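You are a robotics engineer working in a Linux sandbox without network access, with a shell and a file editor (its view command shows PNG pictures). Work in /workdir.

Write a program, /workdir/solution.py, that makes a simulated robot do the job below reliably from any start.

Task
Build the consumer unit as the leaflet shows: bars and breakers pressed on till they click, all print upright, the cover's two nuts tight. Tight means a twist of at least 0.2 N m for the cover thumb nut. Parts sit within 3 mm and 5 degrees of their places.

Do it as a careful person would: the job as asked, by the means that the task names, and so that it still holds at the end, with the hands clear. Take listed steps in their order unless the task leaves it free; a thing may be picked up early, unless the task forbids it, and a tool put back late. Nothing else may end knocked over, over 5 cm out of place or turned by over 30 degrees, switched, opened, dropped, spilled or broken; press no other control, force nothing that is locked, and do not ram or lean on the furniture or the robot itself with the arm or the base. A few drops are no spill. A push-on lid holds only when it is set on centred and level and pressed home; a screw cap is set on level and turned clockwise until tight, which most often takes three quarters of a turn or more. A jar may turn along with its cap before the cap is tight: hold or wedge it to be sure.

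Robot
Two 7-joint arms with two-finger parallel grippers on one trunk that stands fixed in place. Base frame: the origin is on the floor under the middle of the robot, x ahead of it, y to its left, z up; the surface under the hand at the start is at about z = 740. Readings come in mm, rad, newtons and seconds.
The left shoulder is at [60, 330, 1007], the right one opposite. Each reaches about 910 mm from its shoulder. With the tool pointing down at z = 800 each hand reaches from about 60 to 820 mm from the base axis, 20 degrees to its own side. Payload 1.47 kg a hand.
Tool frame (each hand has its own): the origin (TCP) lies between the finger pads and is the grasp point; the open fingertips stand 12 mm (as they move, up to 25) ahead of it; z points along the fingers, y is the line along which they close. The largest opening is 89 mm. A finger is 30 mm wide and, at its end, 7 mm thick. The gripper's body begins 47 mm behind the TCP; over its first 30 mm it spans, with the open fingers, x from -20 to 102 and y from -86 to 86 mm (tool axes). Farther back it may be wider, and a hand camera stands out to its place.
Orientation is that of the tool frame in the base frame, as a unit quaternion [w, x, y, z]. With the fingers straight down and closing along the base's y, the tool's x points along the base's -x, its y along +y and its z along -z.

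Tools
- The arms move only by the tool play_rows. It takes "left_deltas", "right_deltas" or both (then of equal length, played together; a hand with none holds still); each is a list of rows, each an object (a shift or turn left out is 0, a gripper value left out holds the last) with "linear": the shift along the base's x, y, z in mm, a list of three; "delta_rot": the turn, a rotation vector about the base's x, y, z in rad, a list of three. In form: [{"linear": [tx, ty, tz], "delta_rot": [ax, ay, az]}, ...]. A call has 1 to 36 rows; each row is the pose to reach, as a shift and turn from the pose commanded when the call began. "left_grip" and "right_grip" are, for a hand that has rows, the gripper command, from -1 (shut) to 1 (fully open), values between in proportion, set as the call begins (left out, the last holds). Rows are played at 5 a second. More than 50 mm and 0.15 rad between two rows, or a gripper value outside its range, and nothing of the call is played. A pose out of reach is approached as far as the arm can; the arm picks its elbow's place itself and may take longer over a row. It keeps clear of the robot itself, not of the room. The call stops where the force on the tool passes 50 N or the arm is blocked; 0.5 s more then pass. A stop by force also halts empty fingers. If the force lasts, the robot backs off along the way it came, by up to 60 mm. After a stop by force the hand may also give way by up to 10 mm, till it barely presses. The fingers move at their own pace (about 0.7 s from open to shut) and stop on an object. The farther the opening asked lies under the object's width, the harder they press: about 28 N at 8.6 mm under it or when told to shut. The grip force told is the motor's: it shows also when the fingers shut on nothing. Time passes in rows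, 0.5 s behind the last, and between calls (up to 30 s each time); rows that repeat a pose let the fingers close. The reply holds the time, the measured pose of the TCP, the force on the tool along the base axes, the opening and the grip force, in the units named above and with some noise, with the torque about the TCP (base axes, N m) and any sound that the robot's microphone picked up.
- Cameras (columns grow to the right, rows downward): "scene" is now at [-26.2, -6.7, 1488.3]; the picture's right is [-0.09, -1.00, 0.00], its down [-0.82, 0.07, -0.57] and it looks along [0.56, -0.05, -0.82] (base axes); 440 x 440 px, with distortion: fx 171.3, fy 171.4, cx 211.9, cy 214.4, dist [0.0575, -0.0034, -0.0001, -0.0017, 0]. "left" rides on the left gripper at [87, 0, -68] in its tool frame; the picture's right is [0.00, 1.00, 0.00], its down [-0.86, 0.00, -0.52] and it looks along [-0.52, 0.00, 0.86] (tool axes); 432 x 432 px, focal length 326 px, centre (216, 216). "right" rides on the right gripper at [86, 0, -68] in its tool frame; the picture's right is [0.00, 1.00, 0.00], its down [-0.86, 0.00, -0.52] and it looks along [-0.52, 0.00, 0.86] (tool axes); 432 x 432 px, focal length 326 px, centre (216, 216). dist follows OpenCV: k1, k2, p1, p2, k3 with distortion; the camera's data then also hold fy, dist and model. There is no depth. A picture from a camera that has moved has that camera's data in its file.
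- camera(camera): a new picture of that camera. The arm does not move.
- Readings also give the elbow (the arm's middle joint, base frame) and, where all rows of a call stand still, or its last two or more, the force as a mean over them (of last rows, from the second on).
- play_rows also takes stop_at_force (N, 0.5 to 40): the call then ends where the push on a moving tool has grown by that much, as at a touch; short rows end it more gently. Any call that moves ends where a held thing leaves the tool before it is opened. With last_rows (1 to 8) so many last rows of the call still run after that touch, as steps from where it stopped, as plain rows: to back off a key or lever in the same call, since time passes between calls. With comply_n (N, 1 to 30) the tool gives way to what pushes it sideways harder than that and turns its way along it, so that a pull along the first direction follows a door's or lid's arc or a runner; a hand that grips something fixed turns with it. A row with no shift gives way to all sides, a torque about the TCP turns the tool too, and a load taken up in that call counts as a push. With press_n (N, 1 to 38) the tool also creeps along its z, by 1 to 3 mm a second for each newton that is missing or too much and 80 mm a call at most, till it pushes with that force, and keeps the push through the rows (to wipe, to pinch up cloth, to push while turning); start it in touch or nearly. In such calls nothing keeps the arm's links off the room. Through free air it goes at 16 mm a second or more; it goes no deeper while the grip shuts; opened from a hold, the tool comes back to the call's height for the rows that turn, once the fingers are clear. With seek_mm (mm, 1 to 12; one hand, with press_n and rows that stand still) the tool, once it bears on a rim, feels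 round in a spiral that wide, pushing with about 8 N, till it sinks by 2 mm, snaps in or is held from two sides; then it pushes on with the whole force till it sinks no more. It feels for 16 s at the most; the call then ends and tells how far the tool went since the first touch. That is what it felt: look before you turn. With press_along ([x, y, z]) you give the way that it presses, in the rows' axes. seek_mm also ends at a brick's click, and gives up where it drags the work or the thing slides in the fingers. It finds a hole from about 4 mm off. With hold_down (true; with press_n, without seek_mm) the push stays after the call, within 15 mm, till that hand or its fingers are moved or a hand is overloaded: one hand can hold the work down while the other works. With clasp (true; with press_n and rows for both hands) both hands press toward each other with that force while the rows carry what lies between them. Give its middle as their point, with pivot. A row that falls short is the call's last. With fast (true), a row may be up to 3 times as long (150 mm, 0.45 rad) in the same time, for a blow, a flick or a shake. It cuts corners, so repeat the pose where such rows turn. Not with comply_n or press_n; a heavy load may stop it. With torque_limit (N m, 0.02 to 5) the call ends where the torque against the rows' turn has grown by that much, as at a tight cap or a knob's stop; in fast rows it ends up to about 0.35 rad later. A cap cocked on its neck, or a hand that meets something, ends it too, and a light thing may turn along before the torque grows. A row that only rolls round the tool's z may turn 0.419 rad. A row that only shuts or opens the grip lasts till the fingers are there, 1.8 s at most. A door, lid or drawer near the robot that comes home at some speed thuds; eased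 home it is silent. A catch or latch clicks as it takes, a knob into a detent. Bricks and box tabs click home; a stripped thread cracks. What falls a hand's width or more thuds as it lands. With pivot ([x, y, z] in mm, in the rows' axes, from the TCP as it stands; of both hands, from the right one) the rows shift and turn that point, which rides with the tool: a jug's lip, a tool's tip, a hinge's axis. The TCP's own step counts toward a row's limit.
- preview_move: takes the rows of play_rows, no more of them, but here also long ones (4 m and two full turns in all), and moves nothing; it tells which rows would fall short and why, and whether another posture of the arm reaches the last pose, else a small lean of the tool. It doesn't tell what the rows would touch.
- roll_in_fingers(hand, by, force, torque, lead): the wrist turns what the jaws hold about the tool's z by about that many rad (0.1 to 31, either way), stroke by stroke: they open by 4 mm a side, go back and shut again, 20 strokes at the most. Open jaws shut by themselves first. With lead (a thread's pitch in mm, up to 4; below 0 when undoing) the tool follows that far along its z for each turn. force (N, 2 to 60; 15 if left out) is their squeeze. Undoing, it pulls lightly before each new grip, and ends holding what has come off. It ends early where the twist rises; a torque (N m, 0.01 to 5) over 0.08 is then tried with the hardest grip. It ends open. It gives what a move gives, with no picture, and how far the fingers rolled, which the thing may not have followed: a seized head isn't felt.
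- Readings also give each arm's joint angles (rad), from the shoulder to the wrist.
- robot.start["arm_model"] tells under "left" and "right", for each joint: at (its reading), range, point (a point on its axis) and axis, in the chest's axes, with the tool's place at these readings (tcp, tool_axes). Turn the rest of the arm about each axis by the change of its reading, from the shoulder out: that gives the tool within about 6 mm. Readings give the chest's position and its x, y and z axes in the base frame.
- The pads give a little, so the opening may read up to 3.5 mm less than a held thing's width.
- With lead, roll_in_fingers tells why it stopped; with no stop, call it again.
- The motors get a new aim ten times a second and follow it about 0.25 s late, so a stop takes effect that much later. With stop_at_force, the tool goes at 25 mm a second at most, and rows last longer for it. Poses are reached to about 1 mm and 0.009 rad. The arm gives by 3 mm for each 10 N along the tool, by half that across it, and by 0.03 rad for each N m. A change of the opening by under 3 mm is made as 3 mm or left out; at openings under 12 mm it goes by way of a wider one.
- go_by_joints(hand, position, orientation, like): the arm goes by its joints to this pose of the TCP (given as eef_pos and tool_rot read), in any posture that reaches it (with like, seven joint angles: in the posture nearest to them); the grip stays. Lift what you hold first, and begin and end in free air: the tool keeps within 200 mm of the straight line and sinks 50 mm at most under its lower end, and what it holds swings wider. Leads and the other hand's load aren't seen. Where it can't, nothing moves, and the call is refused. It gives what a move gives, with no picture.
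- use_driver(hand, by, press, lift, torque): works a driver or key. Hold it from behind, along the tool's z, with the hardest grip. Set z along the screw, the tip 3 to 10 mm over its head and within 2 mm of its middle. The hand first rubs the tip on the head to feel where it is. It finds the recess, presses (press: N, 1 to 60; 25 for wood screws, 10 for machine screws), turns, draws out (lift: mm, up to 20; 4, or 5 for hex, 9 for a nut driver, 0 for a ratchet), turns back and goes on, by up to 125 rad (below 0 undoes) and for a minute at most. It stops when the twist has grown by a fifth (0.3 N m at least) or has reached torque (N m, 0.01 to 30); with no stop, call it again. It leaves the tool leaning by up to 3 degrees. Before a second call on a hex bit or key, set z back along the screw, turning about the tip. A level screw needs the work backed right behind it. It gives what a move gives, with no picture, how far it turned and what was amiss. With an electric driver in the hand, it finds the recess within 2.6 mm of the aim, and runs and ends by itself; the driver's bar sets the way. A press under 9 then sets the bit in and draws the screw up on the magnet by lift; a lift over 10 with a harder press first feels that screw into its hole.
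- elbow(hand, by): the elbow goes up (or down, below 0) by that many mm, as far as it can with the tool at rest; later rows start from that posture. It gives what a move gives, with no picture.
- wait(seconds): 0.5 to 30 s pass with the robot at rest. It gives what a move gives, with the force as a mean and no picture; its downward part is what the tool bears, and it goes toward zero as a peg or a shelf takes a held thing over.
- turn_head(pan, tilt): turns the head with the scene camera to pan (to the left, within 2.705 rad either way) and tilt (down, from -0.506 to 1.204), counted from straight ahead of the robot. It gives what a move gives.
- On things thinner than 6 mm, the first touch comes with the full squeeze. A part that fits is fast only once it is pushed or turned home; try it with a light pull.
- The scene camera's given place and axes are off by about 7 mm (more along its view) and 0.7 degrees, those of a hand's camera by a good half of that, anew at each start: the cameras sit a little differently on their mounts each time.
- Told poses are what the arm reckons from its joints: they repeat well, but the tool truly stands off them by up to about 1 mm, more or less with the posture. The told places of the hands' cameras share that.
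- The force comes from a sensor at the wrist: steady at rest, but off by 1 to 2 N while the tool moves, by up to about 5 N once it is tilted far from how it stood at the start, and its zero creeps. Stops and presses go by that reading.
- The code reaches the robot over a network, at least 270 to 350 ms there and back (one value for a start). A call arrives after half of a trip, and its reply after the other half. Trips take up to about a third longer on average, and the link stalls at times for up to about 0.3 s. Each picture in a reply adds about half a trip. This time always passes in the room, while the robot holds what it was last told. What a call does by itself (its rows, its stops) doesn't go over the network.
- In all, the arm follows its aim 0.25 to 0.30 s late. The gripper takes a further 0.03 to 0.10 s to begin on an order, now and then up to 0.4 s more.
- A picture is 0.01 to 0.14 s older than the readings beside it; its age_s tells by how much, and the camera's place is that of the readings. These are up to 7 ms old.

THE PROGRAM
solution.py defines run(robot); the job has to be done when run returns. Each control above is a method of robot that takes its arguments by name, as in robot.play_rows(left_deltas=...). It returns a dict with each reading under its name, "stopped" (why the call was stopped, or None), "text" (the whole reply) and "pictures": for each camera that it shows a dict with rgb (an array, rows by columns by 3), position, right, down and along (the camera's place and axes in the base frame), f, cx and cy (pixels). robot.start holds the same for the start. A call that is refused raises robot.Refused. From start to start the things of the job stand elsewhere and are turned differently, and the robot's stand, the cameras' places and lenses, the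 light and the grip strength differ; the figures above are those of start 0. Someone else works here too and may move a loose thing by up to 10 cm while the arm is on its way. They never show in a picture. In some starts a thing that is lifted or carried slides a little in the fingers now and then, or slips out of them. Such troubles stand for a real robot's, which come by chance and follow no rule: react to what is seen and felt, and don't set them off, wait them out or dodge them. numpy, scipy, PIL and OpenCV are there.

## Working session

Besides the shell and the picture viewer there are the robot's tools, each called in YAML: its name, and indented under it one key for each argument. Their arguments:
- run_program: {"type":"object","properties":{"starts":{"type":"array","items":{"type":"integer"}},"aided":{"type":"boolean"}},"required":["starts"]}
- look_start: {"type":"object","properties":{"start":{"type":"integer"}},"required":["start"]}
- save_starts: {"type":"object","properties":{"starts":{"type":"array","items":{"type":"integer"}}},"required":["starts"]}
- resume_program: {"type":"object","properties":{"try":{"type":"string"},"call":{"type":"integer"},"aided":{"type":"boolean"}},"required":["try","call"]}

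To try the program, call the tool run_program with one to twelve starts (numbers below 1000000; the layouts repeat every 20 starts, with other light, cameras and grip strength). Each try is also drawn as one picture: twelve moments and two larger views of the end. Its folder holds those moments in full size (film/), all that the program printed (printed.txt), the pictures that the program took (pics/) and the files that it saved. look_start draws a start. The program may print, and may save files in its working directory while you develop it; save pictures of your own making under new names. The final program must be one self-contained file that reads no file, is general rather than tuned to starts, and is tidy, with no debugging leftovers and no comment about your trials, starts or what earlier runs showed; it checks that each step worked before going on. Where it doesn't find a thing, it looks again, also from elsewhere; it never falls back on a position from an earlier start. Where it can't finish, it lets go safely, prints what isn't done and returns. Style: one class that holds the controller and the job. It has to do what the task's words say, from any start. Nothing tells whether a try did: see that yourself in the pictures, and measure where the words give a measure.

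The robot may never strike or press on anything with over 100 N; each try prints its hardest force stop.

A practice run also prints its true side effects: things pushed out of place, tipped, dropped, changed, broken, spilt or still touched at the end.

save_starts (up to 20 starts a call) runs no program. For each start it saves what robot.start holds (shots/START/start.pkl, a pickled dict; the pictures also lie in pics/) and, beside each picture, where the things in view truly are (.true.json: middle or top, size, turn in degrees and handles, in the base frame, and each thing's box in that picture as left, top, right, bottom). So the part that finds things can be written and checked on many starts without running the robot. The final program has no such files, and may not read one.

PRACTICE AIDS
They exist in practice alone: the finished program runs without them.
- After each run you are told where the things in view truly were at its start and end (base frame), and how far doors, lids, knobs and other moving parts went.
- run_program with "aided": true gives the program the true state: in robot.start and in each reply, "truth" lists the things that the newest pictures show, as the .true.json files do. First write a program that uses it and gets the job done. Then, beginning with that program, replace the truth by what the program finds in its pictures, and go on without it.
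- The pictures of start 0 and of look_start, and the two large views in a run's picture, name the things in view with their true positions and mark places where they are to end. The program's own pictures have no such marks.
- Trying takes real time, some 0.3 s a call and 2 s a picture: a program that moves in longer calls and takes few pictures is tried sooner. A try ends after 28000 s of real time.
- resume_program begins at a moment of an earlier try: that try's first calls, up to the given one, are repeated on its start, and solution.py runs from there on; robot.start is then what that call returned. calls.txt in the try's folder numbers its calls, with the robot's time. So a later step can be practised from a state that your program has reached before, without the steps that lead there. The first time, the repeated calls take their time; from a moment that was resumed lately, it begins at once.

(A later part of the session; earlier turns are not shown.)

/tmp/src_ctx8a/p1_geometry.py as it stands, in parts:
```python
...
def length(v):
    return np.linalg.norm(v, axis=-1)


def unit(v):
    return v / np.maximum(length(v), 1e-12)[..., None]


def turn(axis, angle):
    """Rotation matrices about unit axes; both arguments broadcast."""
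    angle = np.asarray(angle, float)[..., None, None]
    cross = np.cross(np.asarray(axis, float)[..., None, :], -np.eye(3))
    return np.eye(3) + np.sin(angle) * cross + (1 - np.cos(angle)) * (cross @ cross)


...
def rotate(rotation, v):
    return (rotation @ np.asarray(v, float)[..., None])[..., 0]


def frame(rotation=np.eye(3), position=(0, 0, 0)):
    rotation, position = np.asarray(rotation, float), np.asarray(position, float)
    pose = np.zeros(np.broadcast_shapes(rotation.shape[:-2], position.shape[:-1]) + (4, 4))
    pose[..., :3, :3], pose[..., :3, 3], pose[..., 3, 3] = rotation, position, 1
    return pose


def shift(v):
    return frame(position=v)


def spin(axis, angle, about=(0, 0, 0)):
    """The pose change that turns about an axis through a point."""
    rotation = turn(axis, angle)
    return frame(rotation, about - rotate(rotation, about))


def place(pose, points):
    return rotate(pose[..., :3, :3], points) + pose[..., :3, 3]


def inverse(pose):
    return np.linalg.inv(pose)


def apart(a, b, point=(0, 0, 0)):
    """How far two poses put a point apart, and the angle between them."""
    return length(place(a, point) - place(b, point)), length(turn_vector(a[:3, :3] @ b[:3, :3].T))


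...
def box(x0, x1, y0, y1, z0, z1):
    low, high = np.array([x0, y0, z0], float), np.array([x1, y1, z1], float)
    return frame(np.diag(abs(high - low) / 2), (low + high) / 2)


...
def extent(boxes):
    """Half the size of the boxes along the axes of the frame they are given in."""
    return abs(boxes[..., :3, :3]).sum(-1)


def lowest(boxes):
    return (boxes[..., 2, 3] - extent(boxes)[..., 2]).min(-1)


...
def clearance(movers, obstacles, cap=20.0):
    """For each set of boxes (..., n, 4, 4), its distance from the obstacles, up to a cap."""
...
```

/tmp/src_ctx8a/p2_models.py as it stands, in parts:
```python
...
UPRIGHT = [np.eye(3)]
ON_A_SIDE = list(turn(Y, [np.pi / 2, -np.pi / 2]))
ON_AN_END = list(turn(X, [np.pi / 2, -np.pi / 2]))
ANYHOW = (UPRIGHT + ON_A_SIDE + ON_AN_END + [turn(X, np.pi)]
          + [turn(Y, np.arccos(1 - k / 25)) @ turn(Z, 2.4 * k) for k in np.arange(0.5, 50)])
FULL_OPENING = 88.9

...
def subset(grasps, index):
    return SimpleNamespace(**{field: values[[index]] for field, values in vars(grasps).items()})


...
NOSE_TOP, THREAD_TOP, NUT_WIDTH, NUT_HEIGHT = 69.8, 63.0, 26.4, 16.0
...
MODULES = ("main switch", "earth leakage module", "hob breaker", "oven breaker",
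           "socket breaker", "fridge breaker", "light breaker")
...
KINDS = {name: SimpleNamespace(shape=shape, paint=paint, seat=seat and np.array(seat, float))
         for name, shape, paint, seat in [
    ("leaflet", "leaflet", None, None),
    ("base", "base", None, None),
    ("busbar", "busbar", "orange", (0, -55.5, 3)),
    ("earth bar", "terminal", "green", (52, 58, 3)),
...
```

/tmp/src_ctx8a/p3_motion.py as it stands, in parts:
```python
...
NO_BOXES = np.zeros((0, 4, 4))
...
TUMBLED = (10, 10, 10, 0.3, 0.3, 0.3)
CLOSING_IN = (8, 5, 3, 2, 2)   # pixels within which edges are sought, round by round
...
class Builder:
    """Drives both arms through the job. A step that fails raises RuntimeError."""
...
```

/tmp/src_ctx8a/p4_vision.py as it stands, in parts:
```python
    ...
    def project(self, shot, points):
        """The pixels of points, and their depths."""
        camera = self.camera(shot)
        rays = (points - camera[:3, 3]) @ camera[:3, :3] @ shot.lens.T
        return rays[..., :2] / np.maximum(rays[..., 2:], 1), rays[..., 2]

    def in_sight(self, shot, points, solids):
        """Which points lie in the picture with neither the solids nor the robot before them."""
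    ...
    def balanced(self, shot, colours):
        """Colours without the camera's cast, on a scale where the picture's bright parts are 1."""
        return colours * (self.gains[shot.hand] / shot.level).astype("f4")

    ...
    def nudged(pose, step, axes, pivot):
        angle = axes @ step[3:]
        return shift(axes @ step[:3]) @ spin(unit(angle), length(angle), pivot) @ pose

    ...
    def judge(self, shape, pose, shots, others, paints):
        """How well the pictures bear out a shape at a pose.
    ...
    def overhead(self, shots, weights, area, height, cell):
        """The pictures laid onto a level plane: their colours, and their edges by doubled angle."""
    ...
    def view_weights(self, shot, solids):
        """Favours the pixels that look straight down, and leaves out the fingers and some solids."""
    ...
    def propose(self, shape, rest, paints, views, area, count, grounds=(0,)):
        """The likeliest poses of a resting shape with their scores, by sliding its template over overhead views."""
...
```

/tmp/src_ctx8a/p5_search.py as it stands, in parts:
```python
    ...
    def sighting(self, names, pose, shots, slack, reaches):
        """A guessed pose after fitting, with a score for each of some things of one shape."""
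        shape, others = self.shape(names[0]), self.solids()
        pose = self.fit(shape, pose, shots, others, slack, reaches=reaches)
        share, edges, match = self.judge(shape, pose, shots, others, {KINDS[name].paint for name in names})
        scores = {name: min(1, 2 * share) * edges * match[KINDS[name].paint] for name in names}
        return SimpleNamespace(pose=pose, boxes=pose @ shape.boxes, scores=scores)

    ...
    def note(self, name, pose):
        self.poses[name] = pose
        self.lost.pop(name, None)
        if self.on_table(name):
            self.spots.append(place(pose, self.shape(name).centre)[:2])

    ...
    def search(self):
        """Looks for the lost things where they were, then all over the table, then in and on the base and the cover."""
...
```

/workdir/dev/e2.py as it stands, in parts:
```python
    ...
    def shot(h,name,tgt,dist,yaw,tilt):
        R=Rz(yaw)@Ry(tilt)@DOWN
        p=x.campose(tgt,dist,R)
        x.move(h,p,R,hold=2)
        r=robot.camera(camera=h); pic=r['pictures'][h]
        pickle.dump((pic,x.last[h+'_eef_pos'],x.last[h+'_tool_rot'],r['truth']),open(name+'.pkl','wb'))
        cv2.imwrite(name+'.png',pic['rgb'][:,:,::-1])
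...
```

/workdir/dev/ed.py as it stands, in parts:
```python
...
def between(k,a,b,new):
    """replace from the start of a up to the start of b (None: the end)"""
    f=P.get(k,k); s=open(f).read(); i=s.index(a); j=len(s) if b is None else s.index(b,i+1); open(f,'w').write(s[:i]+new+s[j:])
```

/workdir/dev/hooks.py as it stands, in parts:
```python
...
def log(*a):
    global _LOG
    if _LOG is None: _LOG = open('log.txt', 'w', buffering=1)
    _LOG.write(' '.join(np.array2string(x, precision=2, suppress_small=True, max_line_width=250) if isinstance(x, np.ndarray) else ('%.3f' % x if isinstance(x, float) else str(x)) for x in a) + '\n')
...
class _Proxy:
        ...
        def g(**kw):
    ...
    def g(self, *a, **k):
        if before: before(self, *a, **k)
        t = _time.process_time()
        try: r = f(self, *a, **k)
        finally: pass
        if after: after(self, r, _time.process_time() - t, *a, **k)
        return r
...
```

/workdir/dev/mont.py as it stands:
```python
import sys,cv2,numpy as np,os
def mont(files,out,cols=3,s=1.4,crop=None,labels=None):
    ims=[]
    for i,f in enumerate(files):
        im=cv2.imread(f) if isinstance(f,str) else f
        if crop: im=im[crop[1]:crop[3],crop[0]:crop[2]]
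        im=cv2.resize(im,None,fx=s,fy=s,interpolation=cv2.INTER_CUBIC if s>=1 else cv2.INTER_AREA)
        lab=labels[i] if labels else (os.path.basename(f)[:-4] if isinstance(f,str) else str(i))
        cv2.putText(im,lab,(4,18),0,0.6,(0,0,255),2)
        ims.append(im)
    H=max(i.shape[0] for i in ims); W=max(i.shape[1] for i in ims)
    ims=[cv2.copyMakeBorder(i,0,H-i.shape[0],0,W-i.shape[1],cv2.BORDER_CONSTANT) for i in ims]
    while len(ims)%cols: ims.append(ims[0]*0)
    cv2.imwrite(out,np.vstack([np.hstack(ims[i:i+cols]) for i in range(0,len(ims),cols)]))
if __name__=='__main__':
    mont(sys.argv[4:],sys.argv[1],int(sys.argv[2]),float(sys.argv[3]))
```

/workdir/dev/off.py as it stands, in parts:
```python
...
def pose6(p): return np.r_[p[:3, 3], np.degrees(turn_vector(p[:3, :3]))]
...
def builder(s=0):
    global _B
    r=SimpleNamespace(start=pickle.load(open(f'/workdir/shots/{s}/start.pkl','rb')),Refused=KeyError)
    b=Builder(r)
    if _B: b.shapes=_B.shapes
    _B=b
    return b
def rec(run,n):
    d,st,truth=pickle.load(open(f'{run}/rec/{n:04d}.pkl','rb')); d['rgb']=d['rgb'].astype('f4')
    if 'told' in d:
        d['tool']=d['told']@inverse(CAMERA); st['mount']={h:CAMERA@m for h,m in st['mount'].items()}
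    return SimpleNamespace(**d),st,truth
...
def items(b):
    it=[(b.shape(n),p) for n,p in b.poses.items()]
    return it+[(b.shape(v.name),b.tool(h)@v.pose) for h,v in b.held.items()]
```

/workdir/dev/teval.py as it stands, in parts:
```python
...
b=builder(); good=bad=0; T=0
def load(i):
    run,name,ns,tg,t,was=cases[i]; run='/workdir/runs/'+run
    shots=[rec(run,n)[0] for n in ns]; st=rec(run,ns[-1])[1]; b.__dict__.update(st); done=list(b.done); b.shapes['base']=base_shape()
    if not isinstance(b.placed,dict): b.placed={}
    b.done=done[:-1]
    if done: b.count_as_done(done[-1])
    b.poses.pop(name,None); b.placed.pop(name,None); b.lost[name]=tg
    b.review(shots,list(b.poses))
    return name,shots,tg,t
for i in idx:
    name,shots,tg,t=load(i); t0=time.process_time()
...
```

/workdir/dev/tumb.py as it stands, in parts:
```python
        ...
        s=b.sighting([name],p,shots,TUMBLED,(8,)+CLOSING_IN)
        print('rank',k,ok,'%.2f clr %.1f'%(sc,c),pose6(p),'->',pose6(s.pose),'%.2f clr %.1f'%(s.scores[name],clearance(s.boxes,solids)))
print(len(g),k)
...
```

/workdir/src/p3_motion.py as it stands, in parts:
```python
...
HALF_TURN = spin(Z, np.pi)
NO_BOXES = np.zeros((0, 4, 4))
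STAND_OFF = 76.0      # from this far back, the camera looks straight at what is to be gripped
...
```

```bash
cd /workdir; rm -rf /tmp/src_ctx8a; cp -r src /tmp/src_ctx8a; cd dev; python - <<'EOF'
from off import *
cases=pickle.load(open('tcases.pkl','rb')); b=builder(); ims=[]; labs=[]
for i in (21,28,32,35,36,42,50,54):
    run,name,ns,tg,t,was=cases[i]; shot,st,truth=rec('/workdir/runs/'+run,ns[0]); ims.append(shot.rgb.astype(np.uint8)[:,:,::-1].copy()); labs.append('%d %s'%(i,name))
    b.__dict__.update(st)
    if t: u=b.project(shot,np.array(t['centre'],float))[0]; cv2.circle(ims[-1],(int(u[0]),int(u[1])),30,(255,0,255),1)
mont(ims,'/tmp/m.png',4,1,labels=labs)
EOF
```

```text
(no output)
```

View /tmp/m.png

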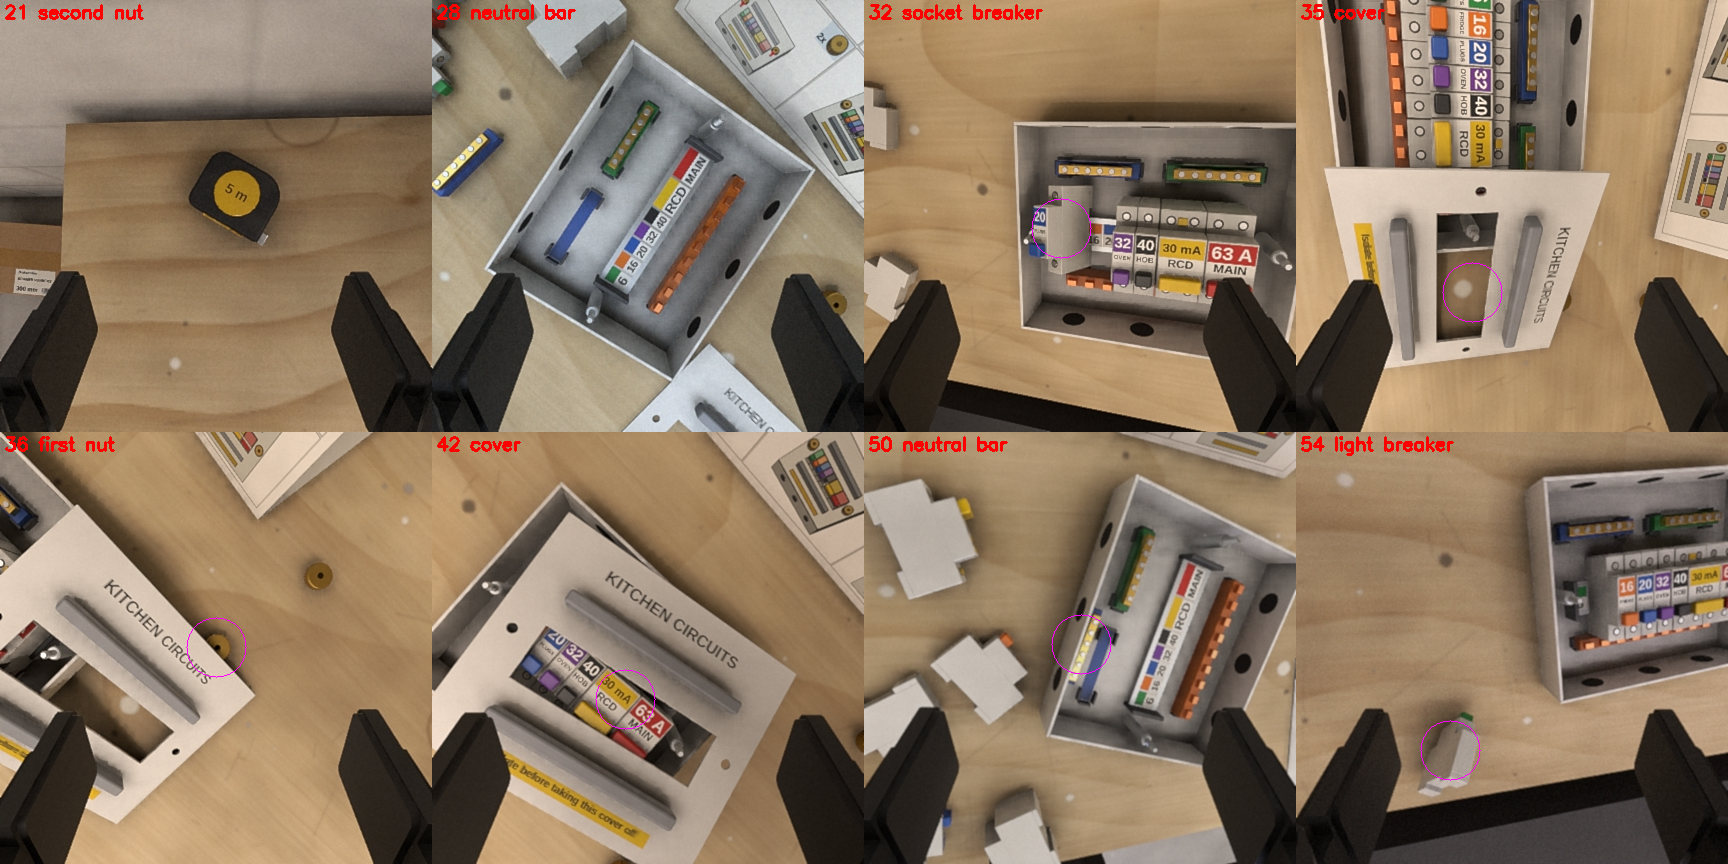

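```bash
cd /workdir/dev && python - <<'EOF'
import pickle
c=pickle.load(open('tcases.pkl','rb'))
r=list(c[28]); r[4]={'centre':[450,59,752],'tilt':0,'name':'neutral'}; c[28]=tuple(r); pickle.dump(c,open('tcases.pkl','wb'))
EOF
cat > pa.py <<'EOF'
MASK=int(os.environ.get('MASK',1)); COUNT=int(os.environ.get('COUNT',6)); NG=int(os.environ.get('NG',120)); ROUNDS=int(os.environ.get('ROUNDS',3)); RR=float(os.environ.get('RR',0))
def unexplained(self, shot):
    weights, solids = self.view_weights(shot, NO_BOXES), self.solids()
    mask=np.ones_like(weights)
    for name, pose in self.poses.items():
        shape=self.shape(name); points, ways = place(pose, shape.edges), rotate(pose[:3,:3], shape.edge_ways)
        seen=self.in_sight(shot, points, solids)
        ends=self.project(shot, points[seen,None]+3*ways[seen,None]*[[-1],[1]])[0]
        cv2.polylines(mask, np.int32(np.round(ends)), False, 0, 3)
    return weights, mask
def overhead2(self, shots, weights, area, height, cell):
        plane = np.array([[cell, 0, area[0, 0]], [0, cell, area[0, 1]], [0, 0, height], [0, 0, 1]])
        size = tuple(int(n) + 1 for n in (area[1] - area[0]) / cell)
        colours, edges = np.zeros(size[::-1] + (3,), "f4"), np.zeros(size[::-1] + (2,), "f4")
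        total = np.full(size[::-1] + (1,), 1e-6, "f4")
        for shot, (weight,mask) in zip(shots, weights):
            camera = self.camera(shot)
            warp = dict(M=shot.lens @ inverse(camera)[:3] @ plane, dsize=size,
                        flags=cv2.INTER_LINEAR | cv2.WARP_INVERSE_MAP)
            blur = 0.35 * cell * shot.lens[0, 0] / abs(camera[2, 3] - height)
            view = cv2.warpPerspective(self.balanced(shot, cv2.GaussianBlur(shot.rgb, None, blur)), **warp)
            weight = cv2.erode(cv2.warpPerspective(weight, **warp), None)[..., None]
            logs = cv2.log(view + 0.2)
            gx, gy = cv2.Sobel(logs, -1, 1, 0, scale=1 / 8), cv2.Sobel(logs, -1, 0, 1, scale=1 / 8)
            add = np.ones((1, 3), "f4")
            xx, xy, yy = (cv2.transform(product, add) for product in (gx * gx, gx * gy, gy * gy))
            m=cv2.warpPerspective(cv2.erode(mask,None), **warp)[...,None] if MASK else 1
            edges += m*weight * np.dstack([xx - yy, 2 * xy]) / (xx + yy + 0.006)[..., None]
            colours += weight * view
            total += weight
        return colours / total, cv2.GaussianBlur(edges / total, None, 0.7)
def detect_tumbled(self, name, shots, area):
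        shape, area, ground = self.shape(name), np.array(area, float), box(0, 1500, -1200, 1200, 0, self.table)
        weights, solids = [unexplained(self,shot) for shot in shots], np.vstack([self.solids(), [ground]])
        views = functools.cache(functools.partial(overhead2, self, shots, weights, area))
        rests=ANYHOW if shape.radius < 100 else UPRIGHT+[turn(turn(Z,k*np.pi/4)@X,t) for k in range(8) for t in (0.2,0.42)]
        guesses=[]
        for rest in rests:
            own=[g for g in self.propose(shape, rest, [KINDS[name].paint], views, area, COUNT, (0, 12, 24, 42, 60)) if -8 < clearance(g[1] @ shape.boxes, solids) < 8]
            own.sort(key=lambda g:-g[0])
            guesses+=[(sc/own[0][0]**RR*0.93**k,p) for k,(sc,p) in enumerate(own)]
        guesses=[p for _,p in sorted(guesses,key=lambda g:-g[0])][:NG]
        reaches=(8,) + CLOSING_IN if shape.radius<100 else (16,12,8)+CLOSING_IN
        found=[]; self.trace=[]
        for _ in range(ROUNDS):
            new = [self.sighting([name], pose, shots, TUMBLED, reaches) for pose in guesses]
            for s in new: s.merit=s.scores[name]-0.03*max(abs(clearance(s.boxes, solids))-3,0)
            found=sorted(found+new,key=lambda s:-s.merit)
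            leaders=[]
            for s in found:
                if len(leaders)<6 and all(apart(s.pose,l,shape.centre)[0]>8 or apart(s.pose,l)[1]>0.5 for l in leaders): leaders.append(s.pose)
            guesses=[self.nudged(l,self.random.normal(0,(4,4,4)+3*(8/shape.radius,)),np.eye(3),place(l,shape.centre)) for l in leaders for k in range(6)]
        found = [seen for seen in found if -3.5 < clearance(seen.boxes, solids) < 4]
        best = max(found, key=lambda seen: seen.scores[name], default=None)
        if best and best.scores[name] > 0.4:
            self.note(name, best.pose)
Builder.detect_tumbled=detect_tumbled
EOF
H="21 23 26 32 35 36 37 42 43 47 50 54 56 58 60"; (P=pa.py ALL=1 timeout 560 python teval.py $H > /tmp/e1.txt 2>&1 & MASK=0 P=pa.py ALL=1 timeout 560 python teval.py $H > /tmp/e2.txt 2>&1; wait); cat /tmp/e1.txt /tmp/e2.txt
```

```text
21 BAD second nut truth None found (array([769., 662., 751.]), np.float64(0.55))
23 BAD hob breaker truth 0 found None
26 BAD hob breaker truth 0 found None
32 ok  socket breaker err 0.5 tilt 27/27 score 0.74
35 ok  cover err 0.5 tilt 23/23 score 0.78
36 BAD first nut err 8.6 tilt 90/0 score 0.71
37 ok  cover err 0.5 tilt 23/23 score 0.77
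42 ok  cover err 0.4 tilt 11/11 score 0.71
43 ok  cover err 0.6 tilt 11/11 score 0.74
47 ok  earth bar err 1.3 tilt 87/90 score 0.75
50 BAD neutral bar truth 0 found None
54 BAD light breaker truth 137 found None
56 BAD first nut err 14.3 tilt 152/180 score 0.45
58 BAD first nut truth 180 found None
60 BAD first nut truth 0 found None
good 6 bad 9 cpu each 10.3
21 BAD second nut truth None found (array([769., 662., 751.]), np.float64(0.55))
23 BAD hob breaker truth 0 found None
26 BAD hob breaker truth 0 found None
32 ok  socket breaker err 0.5 tilt 27/27 score 0.74
35 ok  cover err 0.5 tilt 23/23 score 0.78
36 BAD first nut err 8.6 tilt 90/0 score 0.71
37 ok  cover err 0.5 tilt 23/23 score 0.77
42 ok  cover err 0.4 tilt 11/11 score 0.71
43 ok  cover err 0.6 tilt 11/11 score 0.74
47 ok  earth bar err 1.3 tilt 87/90 score 0.75
50 BAD neutral bar truth 0 found None
54 BAD light breaker truth 137 found None
56 BAD first nut err 145.6 tilt 155/180 score 0.45
58 BAD first nut truth 180 found None
60 BAD first nut err 205.2 tilt 94/0 score 0.45
good 6 bad 9 cpu each 10.4
```

```bash
cd /workdir/dev && cat > tdbg.py <<'EOF'
from off import *
exec(open('pa.py').read())
src=open('teval.py').read(); cases=pickle.load(open('tcases.pkl','rb')); b=builder(); exec(src[src.index('def load'):src.index('for i in idx')])
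for i in map(int,sys.argv[1:]):
    name,shots,tg,t=load(i); shape=b.shape(name)
    lo=(shape.boxes[:,:3,3]-extent(shape.boxes)).min(0); hi=(shape.boxes[:,:3,3]+extent(shape.boxes)).max(0); C=np.array(t['centre'],float)
    G=[frame(r,C-r@((lo+hi)/2)) for r in (turn(Z,np.radians(t['yaw'])),turn(Z,np.radians(t['yaw'])+np.pi))] if t['tilt']<5 else [frame(r,C-r@((lo+hi)/2)) for r in [turn(Z,a)@turn(Y,np.radians(t['tilt']))@turn(Z,c) for a in np.arange(12)*np.pi/6 for c in np.arange(12)*np.pi/6]]
    s=max((b.sighting([name],g,shots,TUMBLED,(8,)+CLOSING_IN) for g in G),key=lambda s:s.scores[name])
    print(i,name,'score',s.scores,pose6(s.pose),b.judge(shape,s.pose,shots,b.solids(),[KINDS[name].paint]),'clr',clearance(s.boxes,b.solids()),lowest(s.boxes)-b.table)
    area=np.array((tg[:2]-190,tg[:2]+190)); c=place(s.pose,shape.centre)[:2]
    w=[unexplained(b,x) for x in shots]
    rest=max(ANYHOW,key=lambda r:r[2]@s.pose[2,:3]); print('  rest off',np.degrees(np.arccos(rest[2]@s.pose[2,:3])))
    for sub in [[0,1,2],[0],[1],[2]]:
        views=functools.cache(functools.partial(overhead2,b,[shots[k] for k in sub],[w[k] for k in sub],area))
        g=sorted(b.propose(shape,rest,[KINDS[name].paint],views,area,30,(0,6,12,24,42,60)),key=lambda g:-g[0])
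        near=[(k,round(float(sc),2),pose6(p).round().tolist()) for k,(sc,p) in enumerate(g) if length(place(p,shape.centre)[:2]-c)<10]
        print('  ',sub,'top %.2f'%(g[0][0] if g else 0),near[:2])
EOF
python tdbg.py 23 26 50 54
```

```text
23 hob breaker score {'hob breaker': np.float64(0.5031204860422416)} [505.36 -75.3  747.36   0.31   0.36 -88.03] (np.float64(1.0), np.float64(0.7716789738821593), {'black': np.float32(0.6519816)}) clr 0.4536329339734344 7.593507312058819
  rest off 0.4305959591772452
   [0, 1, 2] top 0.18 [(164, 0.08, [507.0, -77.0, 746.0, 0.0, 0.0, -86.0]), (167, 0.07, [507.0, -74.0, 740.0, 0.0, 0.0, -86.0])]
   [0] top 0.21 []
   [1] top 0.20 []
   [2] top 0.15 [(104, 0.08, [501.0, -68.0, 764.0, 0.0, 0.0, -86.0]), (135, 0.07, [504.0, -74.0, 752.0, 0.0, 0.0, -86.0])]
26 hob breaker score {'hob breaker': np.float64(0.6218143246665009)} [505.41 -75.88 747.52  -0.24   0.16 -87.77] (np.float64(1.0), np.float64(0.765375743073309), {'black': np.float32(0.81243014)}) clr 0.5474192507822622 7.65624613146224
  rest off 0.2581114025582671
   [0, 1, 2] top 0.19 [(110, 0.08, [507.0, -75.0, 746.0, 0.0, 0.0, -86.0]), (131, 0.08, [507.0, -75.0, 740.0, 0.0, 0.0, -86.0])]
   [0] top 0.18 [(77, 0.11, [501.0, -81.0, 764.0, 0.0, 0.0, -86.0]), (93, 0.1, [504.0, -78.0, 752.0, 0.0, 0.0, -86.0])]
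   [1] top 0.22 []
   [2] top 0.18 [(99, 0.09, [507.0, -78.0, 740.0, 0.0, 0.0, -86.0]), (113, 0.09, [507.0, -75.0, 746.0, 0.0, 0.0, -86.0])]
50 neutral bar score {'neutral bar': np.float64(0.7012135040420243)} [583.38  41.51 742.87  -1.07  -3.61 158.57] (np.float64(1.0), np.float64(0.7343072376505158), {'blue': np.float32(0.95493203)}) clr -0.041477398534164545 3.010274040292188
  rest off 2.6766988228475075
   [0, 1, 2] top 0.10 []
   [0] top 0.05 [(2, 0.05, [576.0, 39.0, 763.0, 0.0, 0.0, 157.0]), (5, 0.04, [582.0, 42.0, 781.0, 0.0, 0.0, 157.0])]
   [1] top 0.05 []
   [2] top 0.24 [(0, 0.24, [579.0, 33.0, 739.0, 0.0, 0.0, -23.0])]
54 light breaker score {'light breaker': np.float64(0.7366472787904778)} [271.99 101.47 799.13 -73.51 131.25 -52.26] (np.float64(1.0), np.float64(0.7858373366573802), {'green': np.float32(0.9374043)}) clr 20.0 -1.0947266838049927
  rest off 12.957184160189126
   [0, 1, 2] top 0.26 []
   [0] top 0.29 [(114, 0.14, [281.0, 108.0, 817.0, -52.0, 154.0, -41.0]), (130, 0.13, [272.0, 108.0, 805.0, -52.0, 154.0, -41.0])]
   [1] top 0.28 [(81, 0.13, [281.0, 108.0, 817.0, -52.0, 154.0, -41.0]), (92, 0.13, [272.0, 108.0, 805.0, -52.0, 154.0, -41.0])]
   [2] top 0.21 [(52, 0.13, [268.0, 98.0, 805.0, -92.0, 127.0, -33.0]), (56, 0.13, [268.0, 89.0, 817.0, -92.0, 127.0, -33.0])]
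```

```bash
cd /workdir/dev && cat > pb.py <<'EOF'
COUNT=int(os.environ.get('COUNT',6)); NG=int(os.environ.get('NG',120)); ROUNDS=int(os.environ.get('ROUNDS',3)); RR=float(os.environ.get('RR',0)); RAIL=int(os.environ.get('RAIL',1))
def view_weights(self, shot, solids, height=0.0):
        camera, size = self.camera(shot), shot.rgb.shape[0]
        columns, rows = np.meshgrid(*[np.linspace(0, size - 1, 24)] * 2)
        rays = unit(np.dstack([columns, rows, np.ones_like(rows)]) @ inverse(shot.lens).T @ camera[:3, :3].T)
        weights = cv2.resize(np.clip(-rays[..., 2], 0, 1).astype("f4") ** 8, (size, size))
        solids = np.concatenate([shot.blockers[:8], solids])
        corners = place(solids[:, None], np.array(list(itertools.product((-1, 1), repeat=3))))
        corners = corners[corners[..., 2].max(1) > height]
        corners[..., 2] = np.maximum(corners[..., 2], height)
        for pixels, depths in zip(*self.project(shot, corners)):
            if depths.min() > 5:
                cv2.fillConvexPoly(weights, cv2.convexHull(pixels.astype(np.int32)), 0)
        return weights
Builder.view_weights=view_weights
ANY2=UPRIGHT+ON_A_SIDE+list(turn(X,np.arange(1,16)*np.pi/8))+[turn(Y, np.arccos(1 - k / 25)) @ turn(Z, 2.4 * k) for k in np.arange(0.5, 50)]
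def detect_tumbled(self, name, shots, area):
        shape, area, ground = self.shape(name), np.array(area, float), box(0, 1500, -1200, 1200, 0, self.table)
        solids = np.vstack([self.solids(), [ground]])
        @functools.cache
        def views(height,cell):
            return self.overhead(shots,[self.view_weights(shot,self.solids(),height) for shot in shots],area,height,cell)
        rests=ANY2 if shape.radius < 100 else UPRIGHT+[turn(turn(Z,k*np.pi/4)@X,t) for k in range(8) for t in (0.2,0.42)]
        guesses=[]
        for rest in rests:
            own=[g for g in self.propose(shape, rest, [KINDS[name].paint], views, area, COUNT, (0, 12, 24, 42, 60)) if -8 < clearance(g[1] @ shape.boxes, solids) < 8]
            own.sort(key=lambda g:-g[0])
            guesses+=[(sc/own[0][0]**RR*0.93**k,p) for k,(sc,p) in enumerate(own)]
        guesses=[p for _,p in sorted(guesses,key=lambda g:-g[0])][:NG]
        if RAIL and name in MODULES: guesses+=[self.poses['base']@shift((x,-8,7.8)) for x in range(-72,73,6)]
        reaches=(8,) + CLOSING_IN if shape.radius<100 else (16,12,8)+CLOSING_IN
        found=[]; self.trace=[]
        for _ in range(ROUNDS):
            new = [self.sighting([name], pose, shots, TUMBLED, reaches) for pose in guesses]
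            for s in new: s.merit=s.scores[name]-0.03*max(abs(clearance(s.boxes, solids))-3,0)
            found=sorted(found+new,key=lambda s:-s.merit)
            leaders=[]
            for s in found:
                if len(leaders)<6 and all(apart(s.pose,l,shape.centre)[0]>8 or apart(s.pose,l)[1]>0.5 for l in leaders): leaders.append(s.pose)
            guesses=[self.nudged(l,self.random.normal(0,(4,4,4)+3*(8/shape.radius,)),np.eye(3),place(l,shape.centre)) for l in leaders for k in range(6)]
        found = [seen for seen in found if -3.5 < clearance(seen.boxes, solids) < 4]
        best = max(found, key=lambda seen: seen.scores[name], default=None)
        if best and best.scores[name] > 0.4:
            self.note(name, best.pose)
Builder.detect_tumbled=detect_tumbled
EOF
(P=pb.py ALL=1 HALF=1 timeout 575 python teval.py > /tmp/e1.txt 2>&1 & HALF=2 P=pb.py ALL=1 timeout 575 python teval.py > /tmp/e2.txt 2>&1; wait); cat /tmp/e1.txt /tmp/e2.txt | grep -E "BAD|good|score 0.[45]"
```

```text
18 ok  main switch err 1.4 tilt 1/0 score 0.57
34 BAD fridge breaker truth None found (array([ 407., -106.,  829.]), np.float64(0.41))
36 BAD first nut err 8.6 tilt 90/0 score 0.71
50 BAD neutral bar truth 0 found None
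52 ok  neutral bar err 1.5 tilt 9/8 score 0.44
54 BAD light breaker truth 137 found None
56 BAD first nut err 145.6 tilt 155/180 score 0.45
58 BAD first nut truth 180 found None
60 BAD first nut err 213.6 tilt 90/0 score 0.43
good 24 bad 7 cpu each 15.2
21 BAD second nut truth None found (array([769., 662., 751.]), np.float64(0.55))
23 ok  hob breaker err 0.8 tilt 0/0 score 0.51
27 ok  neutral bar err 2.4 tilt 1/0 score 0.42
33 BAD fridge breaker truth None found (array([406., -86., 837.]), np.float64(0.41))
51 ok  neutral bar err 1.7 tilt 2/0 score 0.53
good 28 bad 2 cpu each 15.5
```

```bash
cd /workdir/dev && cat > tdbg.py <<'EOF'
from off import *
exec(open('pb.py').read())
src=open('teval.py').read(); cases=pickle.load(open('tcases.pkl','rb')); b=builder(); exec(src[src.index('def load'):src.index('for i in idx')])
ims=[]
for i in map(int,sys.argv[1:]):
    name,shots,tg,t=load(i); shape=b.shape(name); self=b
    C=np.array(t['centre'],float); area=np.array((tg[:2]-190,tg[:2]+190)); solids=np.vstack([b.solids(),[box(0,1500,-1200,1200,0,b.table)]])
    @functools.cache
    def views(height,cell):
            return self.overhead(shots,[self.view_weights(shot,self.solids(),height) for shot in shots],area,height,cell)
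    G=[]
    for rest in ANY2:
        G+=[(sc,p,k) for k,(sc,p) in enumerate(sorted(b.propose(shape,rest,[KINDS[name].paint],views,area,6,(0,12,24,42,60)),key=lambda g:-g[0]))]
    G.sort(key=lambda g:-g[0]); print(i,len(G),'top',G[0][0],G[min(120,len(G)-1)][0]); n=0
    for r,(sc,p,k) in enumerate(G):
        if length(place(p,shape.centre)-C)<16 and n<8:
            s=b.sighting([name],p,shots,TUMBLED,(8,)+CLOSING_IN); n+=1
            print('  rank',r,k,'%.2f'%sc,pose6(p).round(),'clr %.1f'%clearance(p@shape.boxes,solids),'-> %.2f'%s.scores[name],'clr %.1f'%clearance(s.boxes,solids))
    ims+=[s.rgb.astype(np.uint8)[:,:,::-1].copy() for s in shots]+[cv2.resize((np.clip(views(b.table+24,3.0)[0],0,1)*255).astype(np.uint8)[:,:,::-1],(432,432))]
mont(ims,'/tmp/m.png',4,1)
EOF
python tdbg.py 50 54
```

```text
50 1910 top 0.4076887 0.21586207
  rank 23 2 0.32 [574.  28. 770.  20. 170. -11.] clr -3.7 -> 0.26 clr -5.2
  rank 29 1 0.30 [578.  22. 756. -45.   3.  -7.] clr 2.8 -> 0.20 clr -0.6
  rank 32 1 0.29 [584.  25. 756.   5.  66. 160.] clr -0.0 -> 0.19 clr -1.8
  rank 47 1 0.27 [579.  20. 758.  13.  93. 138.] clr 0.2 -> 0.22 clr -0.3
  rank 52 1 0.27 [576.  28. 744.  -4.  16. 162.] clr -4.9 -> 0.05 clr -5.4
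  rank 57 2 0.26 [576.  24. 763. -58.  15. -10.] clr 4.0 -> 0.25 clr 1.7
  rank 64 1 0.25 [578.  17. 758. -67.   5.  -7.] clr 0.2 -> 0.18 clr -3.4
  rank 91 1 0.23 [574.  21. 758.  39.  92. 142.] clr -6.4 -> 0.21 clr -2.1
54 2040 top 0.61001986 0.32982856
  rank 340 24 0.27 [270. 101. 799. -77. 127. -53.] clr 0.0 -> 0.74 clr -1.1
  rank 997 27 0.15 [273. 106. 798. -88. 111. -71.] clr 0.0 -> 0.11 clr -2.1
  rank 1488 19 0.12 [316.  81. 778.  28. -73. -86.] clr -0.0 -> 0.06 clr -4.6
  rank 1763 24 0.10 [289.  63. 780. -80.  86.  73.] clr 12.0 -> 0.03 clr 20.0
  rank 1966 18 0.08 [287.  60. 772. -84. -58. -84.] clr 20.0 -> 0.02 clr 17.8
  rank 1974 28 0.08 [297.  76. 794. -77. 120.  66.] clr 0.0 -> 0.03 clr -1.8
  rank 1996 29 0.08 [290.  64. 776. -48. 103. 100.] clr -0.0 -> 0.03 clr 2.7
  rank 2021 25 0.07 [285.  62. 760. -79. -62. -79.] clr 12.0 -> 0.02 clr 5.5
```

View /tmp/m.png

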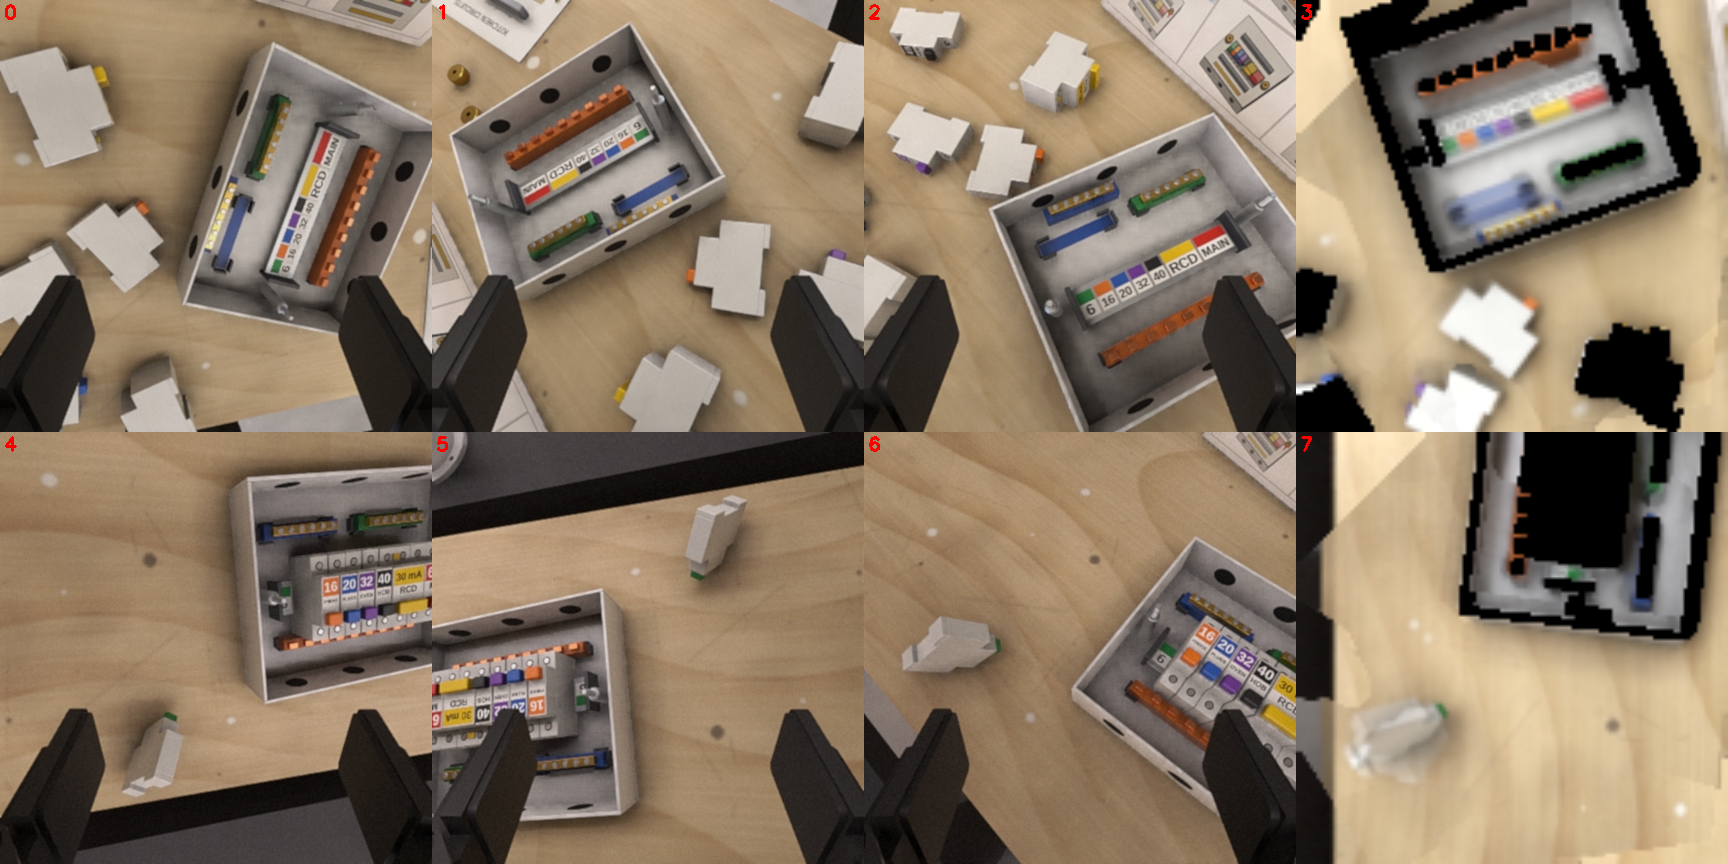

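```bash
cd /workdir/dev && cat > seatstat.py <<'EOF'
import re,glob,sys,numpy as np
rows=[]
for f in sorted(sum([glob.glob('/workdir/runs/%s_*/log.txt'%r) for r in sys.argv[1:]],[])):
    L=open(f).read().split('\n')
    for i,l in enumerate(L):
        if l.startswith(' -- seat'):
            name=re.search(r"\['(.*)'\]",[x for x in L[:i] if x.startswith('== pass_on')][-1])[1]
            blk=[]
            for m in L[i+1:]:
                if m.startswith(('==','TROUBLE')): break
                if ' play ' in m or ' go_b' in m: blk.append(m)
            P=lambda m:np.array(eval(re.search(r'-> (\[.*?\])',m)[1]))
            k=[j for j,m in enumerate(blk) if 'stop_at_force=4 ' in m]
            e=[j for j,m in enumerate(blk) if 'press_n=1 ' in m]
            if not k or not e: continue
            entry={'bar':12,'nut':11,'ver':28}.get(name[-3:],25)
            d=P(blk[e[0]-1])-P(blk[k[0]-1]); d2=P(blk[e[0]])-P(blk[k[0]-1]); first=P(blk[k[0]])-P(blk[k[0]-1])
            rows.append((f.split('/')[3],name,first[2]+entry,d[2]+entry,np.hypot(*d[:2]),np.hypot(*d2[:2]),any('snap' in m or 'click' in m for m in blk),e[0]-k[0]-2))
import collections
for kind in ('bar','switch','module','breaker','cover','nut'):
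    R=[r for r in rows if r[1].endswith(kind)]
    A=np.array([r[2:6] for r in R]); print(kind,len(R),'clicked',sum(r[6] for r in R),'wiggled',sum(r[7]>0 for r in R))
    for n,c in zip(('touch','height','drift','drift2'),A.T): print('   ',n,np.percentile(c,[0,5,25,50,75,95,100]).round(1))
    for r in R:
        if r[4]>2.6 or (r[3]<np.median(A[:,1])-2.5): print('      ',r[0],r[1],np.round(r[2:6],1),r[6:])
EOF
python seatstat.py 025 027 028
```

```text
bar 72 clicked 1 wiggled 0
    touch [-1.  -0.4  0.8  1.4  4.5  6.3  7.6]
    height [-2.1 -1.4 -0.3  0.6  1.2  1.6  5.8]
    drift [0.1 0.3 0.5 0.8 1.  1.9 2.4]
    drift2 [0.1 0.2 0.5 0.8 1.  1.7 2.5]
       027_start99 earth bar [ 2.6 -2.1  1.5  1.5] (False, 0)
switch 23 clicked 1 wiggled 1
    touch [ 2.7  2.8  3.5  4.3  5.3 18.1 18.1]
    height [-2.1 -0.7  1.9  2.9  3.4  3.6  4.6]
    drift [0.1 0.1 0.4 0.6 0.9 2.1 3.8]
    drift2 [0.1 0.2 0.4 0.7 0.9 2.1 5.6]
       025_start99 main switch [ 5.5 -2.1  0.4  0.1] (True, 0)
       028_start121 main switch [17.8 -1.   3.8  5.6] (False, 2)
module 23 clicked 1 wiggled 0
    touch [ 2.5  3.   4.   4.7  5.9 16.6 22. ]
    height [-0.1  1.3  2.1  3.2  3.7  3.8  4.1]
    drift [0.2 0.3 0.5 0.9 1.1 1.5 1.6]
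    drift2 [0.3 0.3 0.6 0.8 1.3 1.6 1.9]
       027_start99 earth leakage module [ 6.8 -0.1  1.5  1.5] (True, 0)
breaker 105 clicked 1 wiggled 2
    touch [-1.   3.2  4.   5.3 12.6 22.2 25.7]
    height [-1.9  1.6  2.6  3.1  3.5  4.5  6.3]
    drift [0.1 0.3 0.8 1.1 1.5 2.1 2.6]
    drift2 [0.1 0.3 0.6 1.  1.5 2.2 2.9]
       025_start98 socket breaker [3.6 3.  2.6 2.9] (False, 0)
       028_start124 hob breaker [-1.  -1.9  0.4  2.5] (True, 0)
cover 20 clicked 0 wiggled 2
    touch [-1.2 -0.8 -0.4  0.   0.2 12.9 13.6]
    height [-1.6 -0.8 -0.4 -0.2  0.2  0.5  0.6]
    drift [0.3 0.3 0.4 0.6 1.  1.2 1.3]
    drift2 [0.1 0.1 0.3 0.5 0.8 1.  1.1]
nut 36 clicked 0 wiggled 7
    touch [-0.6 -0.4  0.1  0.5  7.4  8.7  9.4]
    height [-6.  -0.9 -0.2  0.1  0.4  1.3  2.7]
    drift [0.1 0.2 0.4 0.7 1.  1.6 2.1]
    drift2 [0.1 0.2 0.4 0.7 1.1 1.6 2.1]
       028_start130 first nut [-0.5 -6.   1.6  1.5] (False, 0)
```

```bash
cd /workdir && python - <<'EOF'
import re,glob,numpy as np,collections
S=collections.defaultdict(list); W=[]
for f in sorted(glob.glob('runs/02[578]_*/log.txt')):
    L=open(f).read().split('\n'); step=None; tumbled=None
    for i,l in enumerate(L):
        if l.startswith('=='): step=l.split()[1]; what=l
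        if l.startswith('    tumbled') and 'NOT' not in l: tumbled=l.split(' cpu')[0][12:]
        m=re.match(r'    measure (.*) (\d+) score (\S+) share (\S+)',l)
        if m and m[2]=='4' and step in('fasten','look_over') and float(m[3])>0.45: S[step,m[1].split()[-1]].append((float(m[3]),float(m[4])))
        if m and step=='pick' and m[1]==tumbled and m[1] in what: W.append((f[5:17],m[1],m[3],m[4],[x[8:50] for x in L[i+1:i+14] if x.startswith('TROUBLE')][:1])); tumbled=None
for k,v in S.items(): v=np.array(v); print(k,len(v),'score',np.percentile(v[:,0],[0,5,50]).round(2),'share',np.percentile(v[:,1],[0,5,50]).round(2))
for w in W: print(w)
EOF
```

```text
('fasten', 'busbar') 48 score [0.79 0.81 0.87] share [0.85 0.86 0.99]
('fasten', 'bar') 93 score [0.55 0.68 0.81] share [0.86 0.87 0.96]
('fasten', 'switch') 58 score [0.66 0.67 0.73] share [0.92 0.92 0.92]
('fasten', 'module') 44 score [0.69 0.71 0.74] share [0.62 0.66 0.73]
('fasten', 'breaker') 212 score [0.45 0.68 0.75] share [0.51 0.61 0.66]
('look_over', 'busbar') 11 score [0.48 0.51 0.76] share [0.41 0.42 0.98]
('look_over', 'bar') 22 score [0.51 0.58 0.71] share [0.93 0.93 0.98]
('look_over', 'switch') 26 score [0.61 0.65 0.72] share [0.89 0.9  0.99]
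('look_over', 'module') 26 score [0.65 0.67 0.73] share [0.7  0.71 0.84]
('look_over', 'breaker') 108 score [0.57 0.61 0.7 ] share [0.63 0.66 0.78]
('fasten', 'cover') 20 score [0.6  0.62 0.68] share [0.4  0.4  0.43]
('fasten', 'nut') 35 score [0.61 0.67 0.75] share [1. 1. 1.]
('028_start120', 'earth bar', '0.852', '0.824', [])
('028_start120', 'hob breaker', '0.224', '1.000', ['advance the hob breaker is no longer where'])
('028_start120', 'hob breaker', '0.297', '1.000', ['advance the hob breaker is no longer where'])
('028_start120', 'hob breaker', '0.074', '1.000', ['advance the hob breaker is no longer where'])
('028_start120', 'hob breaker', '0.193', '1.000', ['advance the hob breaker is no longer where'])
('028_start121', 'neutral bar', '0.825', '1.000', [])
('028_start122', 'neutral bar', '0.852', '0.742', [])
('028_start122', 'neutral bar', '0.828', '0.702', [])
('028_start122', 'neutral bar', '0.891', '0.996', [])
('028_start122', 'socket breaker', '0.712', '0.990', [])
('028_start122', 'fridge breaker', '0.198', '0.904', ['advance the fridge breaker is no longer wh'])
('028_start122', 'cover', '0.749', '0.654', [])
('028_start122', 'second nut', '0.654', '1.000', ['advance there is no place to put it down'])
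('028_start124', 'earth bar', '0.825', '0.908', [])
('028_start124', 'earth leakage module', '0.740', '0.857', [])
('028_start124', 'hob breaker', '0.709', '1.000', [])
('028_start125', 'earth bar', '0.971', '0.313', [])
('028_start125', 'earth leakage module', '0.786', '0.973', [])
('028_start125', 'first nut', '0.846', '0.898', [])
('028_start126', 'earth bar', '0.841', '1.000', [])
('028_start126', 'fridge breaker', '0.705', '0.937', [])
('028_start126', 'first nut', '0.689', '0.720', ['advance there is no place to put it down'])
('028_start130', 'neutral bar', '0.677', '0.949', [])
('028_start130', 'light breaker', '0.624', '1.000', [])
('028_start130', 'first nut', '0.014', '0.984', ['advance the first nut is no longer where i'])
('028_start130', 'first nut', '0.284', '0.940', ['advance the first nut is no longer where i'])
```

```bash
cd /workdir && cat dev/ed.py && cat > /tmp/edit1.py <<'EOF'
import sys; sys.path.insert(0,'/workdir/dev')
from ed import *
# ---- models
between(2,'ANYHOW = (UPRIGHT','FULL_OPENING = 88.9','''SQUARELY = UPRIGHT + ON_A_SIDE + ON_AN_END + [turn(X, np.pi)]
ANYHOW = (ON_A_SIDE + list(turn(X, np.arange(16) * np.pi / 8))
          + [turn(Y, np.arccos(1 - k / 25)) @ turn(Z, 2.4 * k) for k in np.arange(0.5, 50)])
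ASKEW = UPRIGHT + [turn(turn(Z, k * np.pi / 4) @ X, tilt) for k in range(8) for tilt in (0.2, 0.42)]
''')
sub(2,'{field: values[[index]] for field','{field: values[np.atleast_1d(index)] for field')
sub(3,'NO_BOXES = np.zeros','UPSIDE_DOWN = spin(X, np.pi, NUT_HEIGHT / 2 * Z)\nNO_BOXES = np.zeros')
EOF
python /tmp/edit1.py; sed -n 12,22p src/p2_models.py
```

```text
import glob
P={k:glob.glob(f'/workdir/src/p{k}*')[0] for k in range(1,8)}
def sub(k,a,b,n=1):
    f=P.get(k,k); s=open(f).read(); assert a in s,(f,a); open(f,'w').write(s.replace(a,b) if n==0 else s.replace(a,b,n))
def between(k,a,b,new):
    """replace from the start of a up to the start of b (None: the end)"""
    f=P.get(k,k); s=open(f).read(); i=s.index(a); j=len(s) if b is None else s.index(b,i+1); open(f,'w').write(s[:i]+new+s[j:])
UPRIGHT = [np.eye(3)]
ON_A_SIDE = list(turn(Y, [np.pi / 2, -np.pi / 2]))
ON_AN_END = list(turn(X, [np.pi / 2, -np.pi / 2]))
SQUARELY = UPRIGHT + ON_A_SIDE + ON_AN_END + [turn(X, np.pi)]
ANYHOW = (ON_A_SIDE + list(turn(X, np.arange(16) * np.pi / 8))
          + [turn(Y, np.arccos(1 - k / 25)) @ turn(Z, 2.4 * k) for k in np.arange(0.5, 50)])
ASKEW = UPRIGHT + [turn(turn(Z, k * np.pi / 4) @ X, tilt) for k in range(8) for tilt in (0.2, 0.42)]
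FULL_OPENING = 88.9


def ring(centre, axis, radius, count=16):
```

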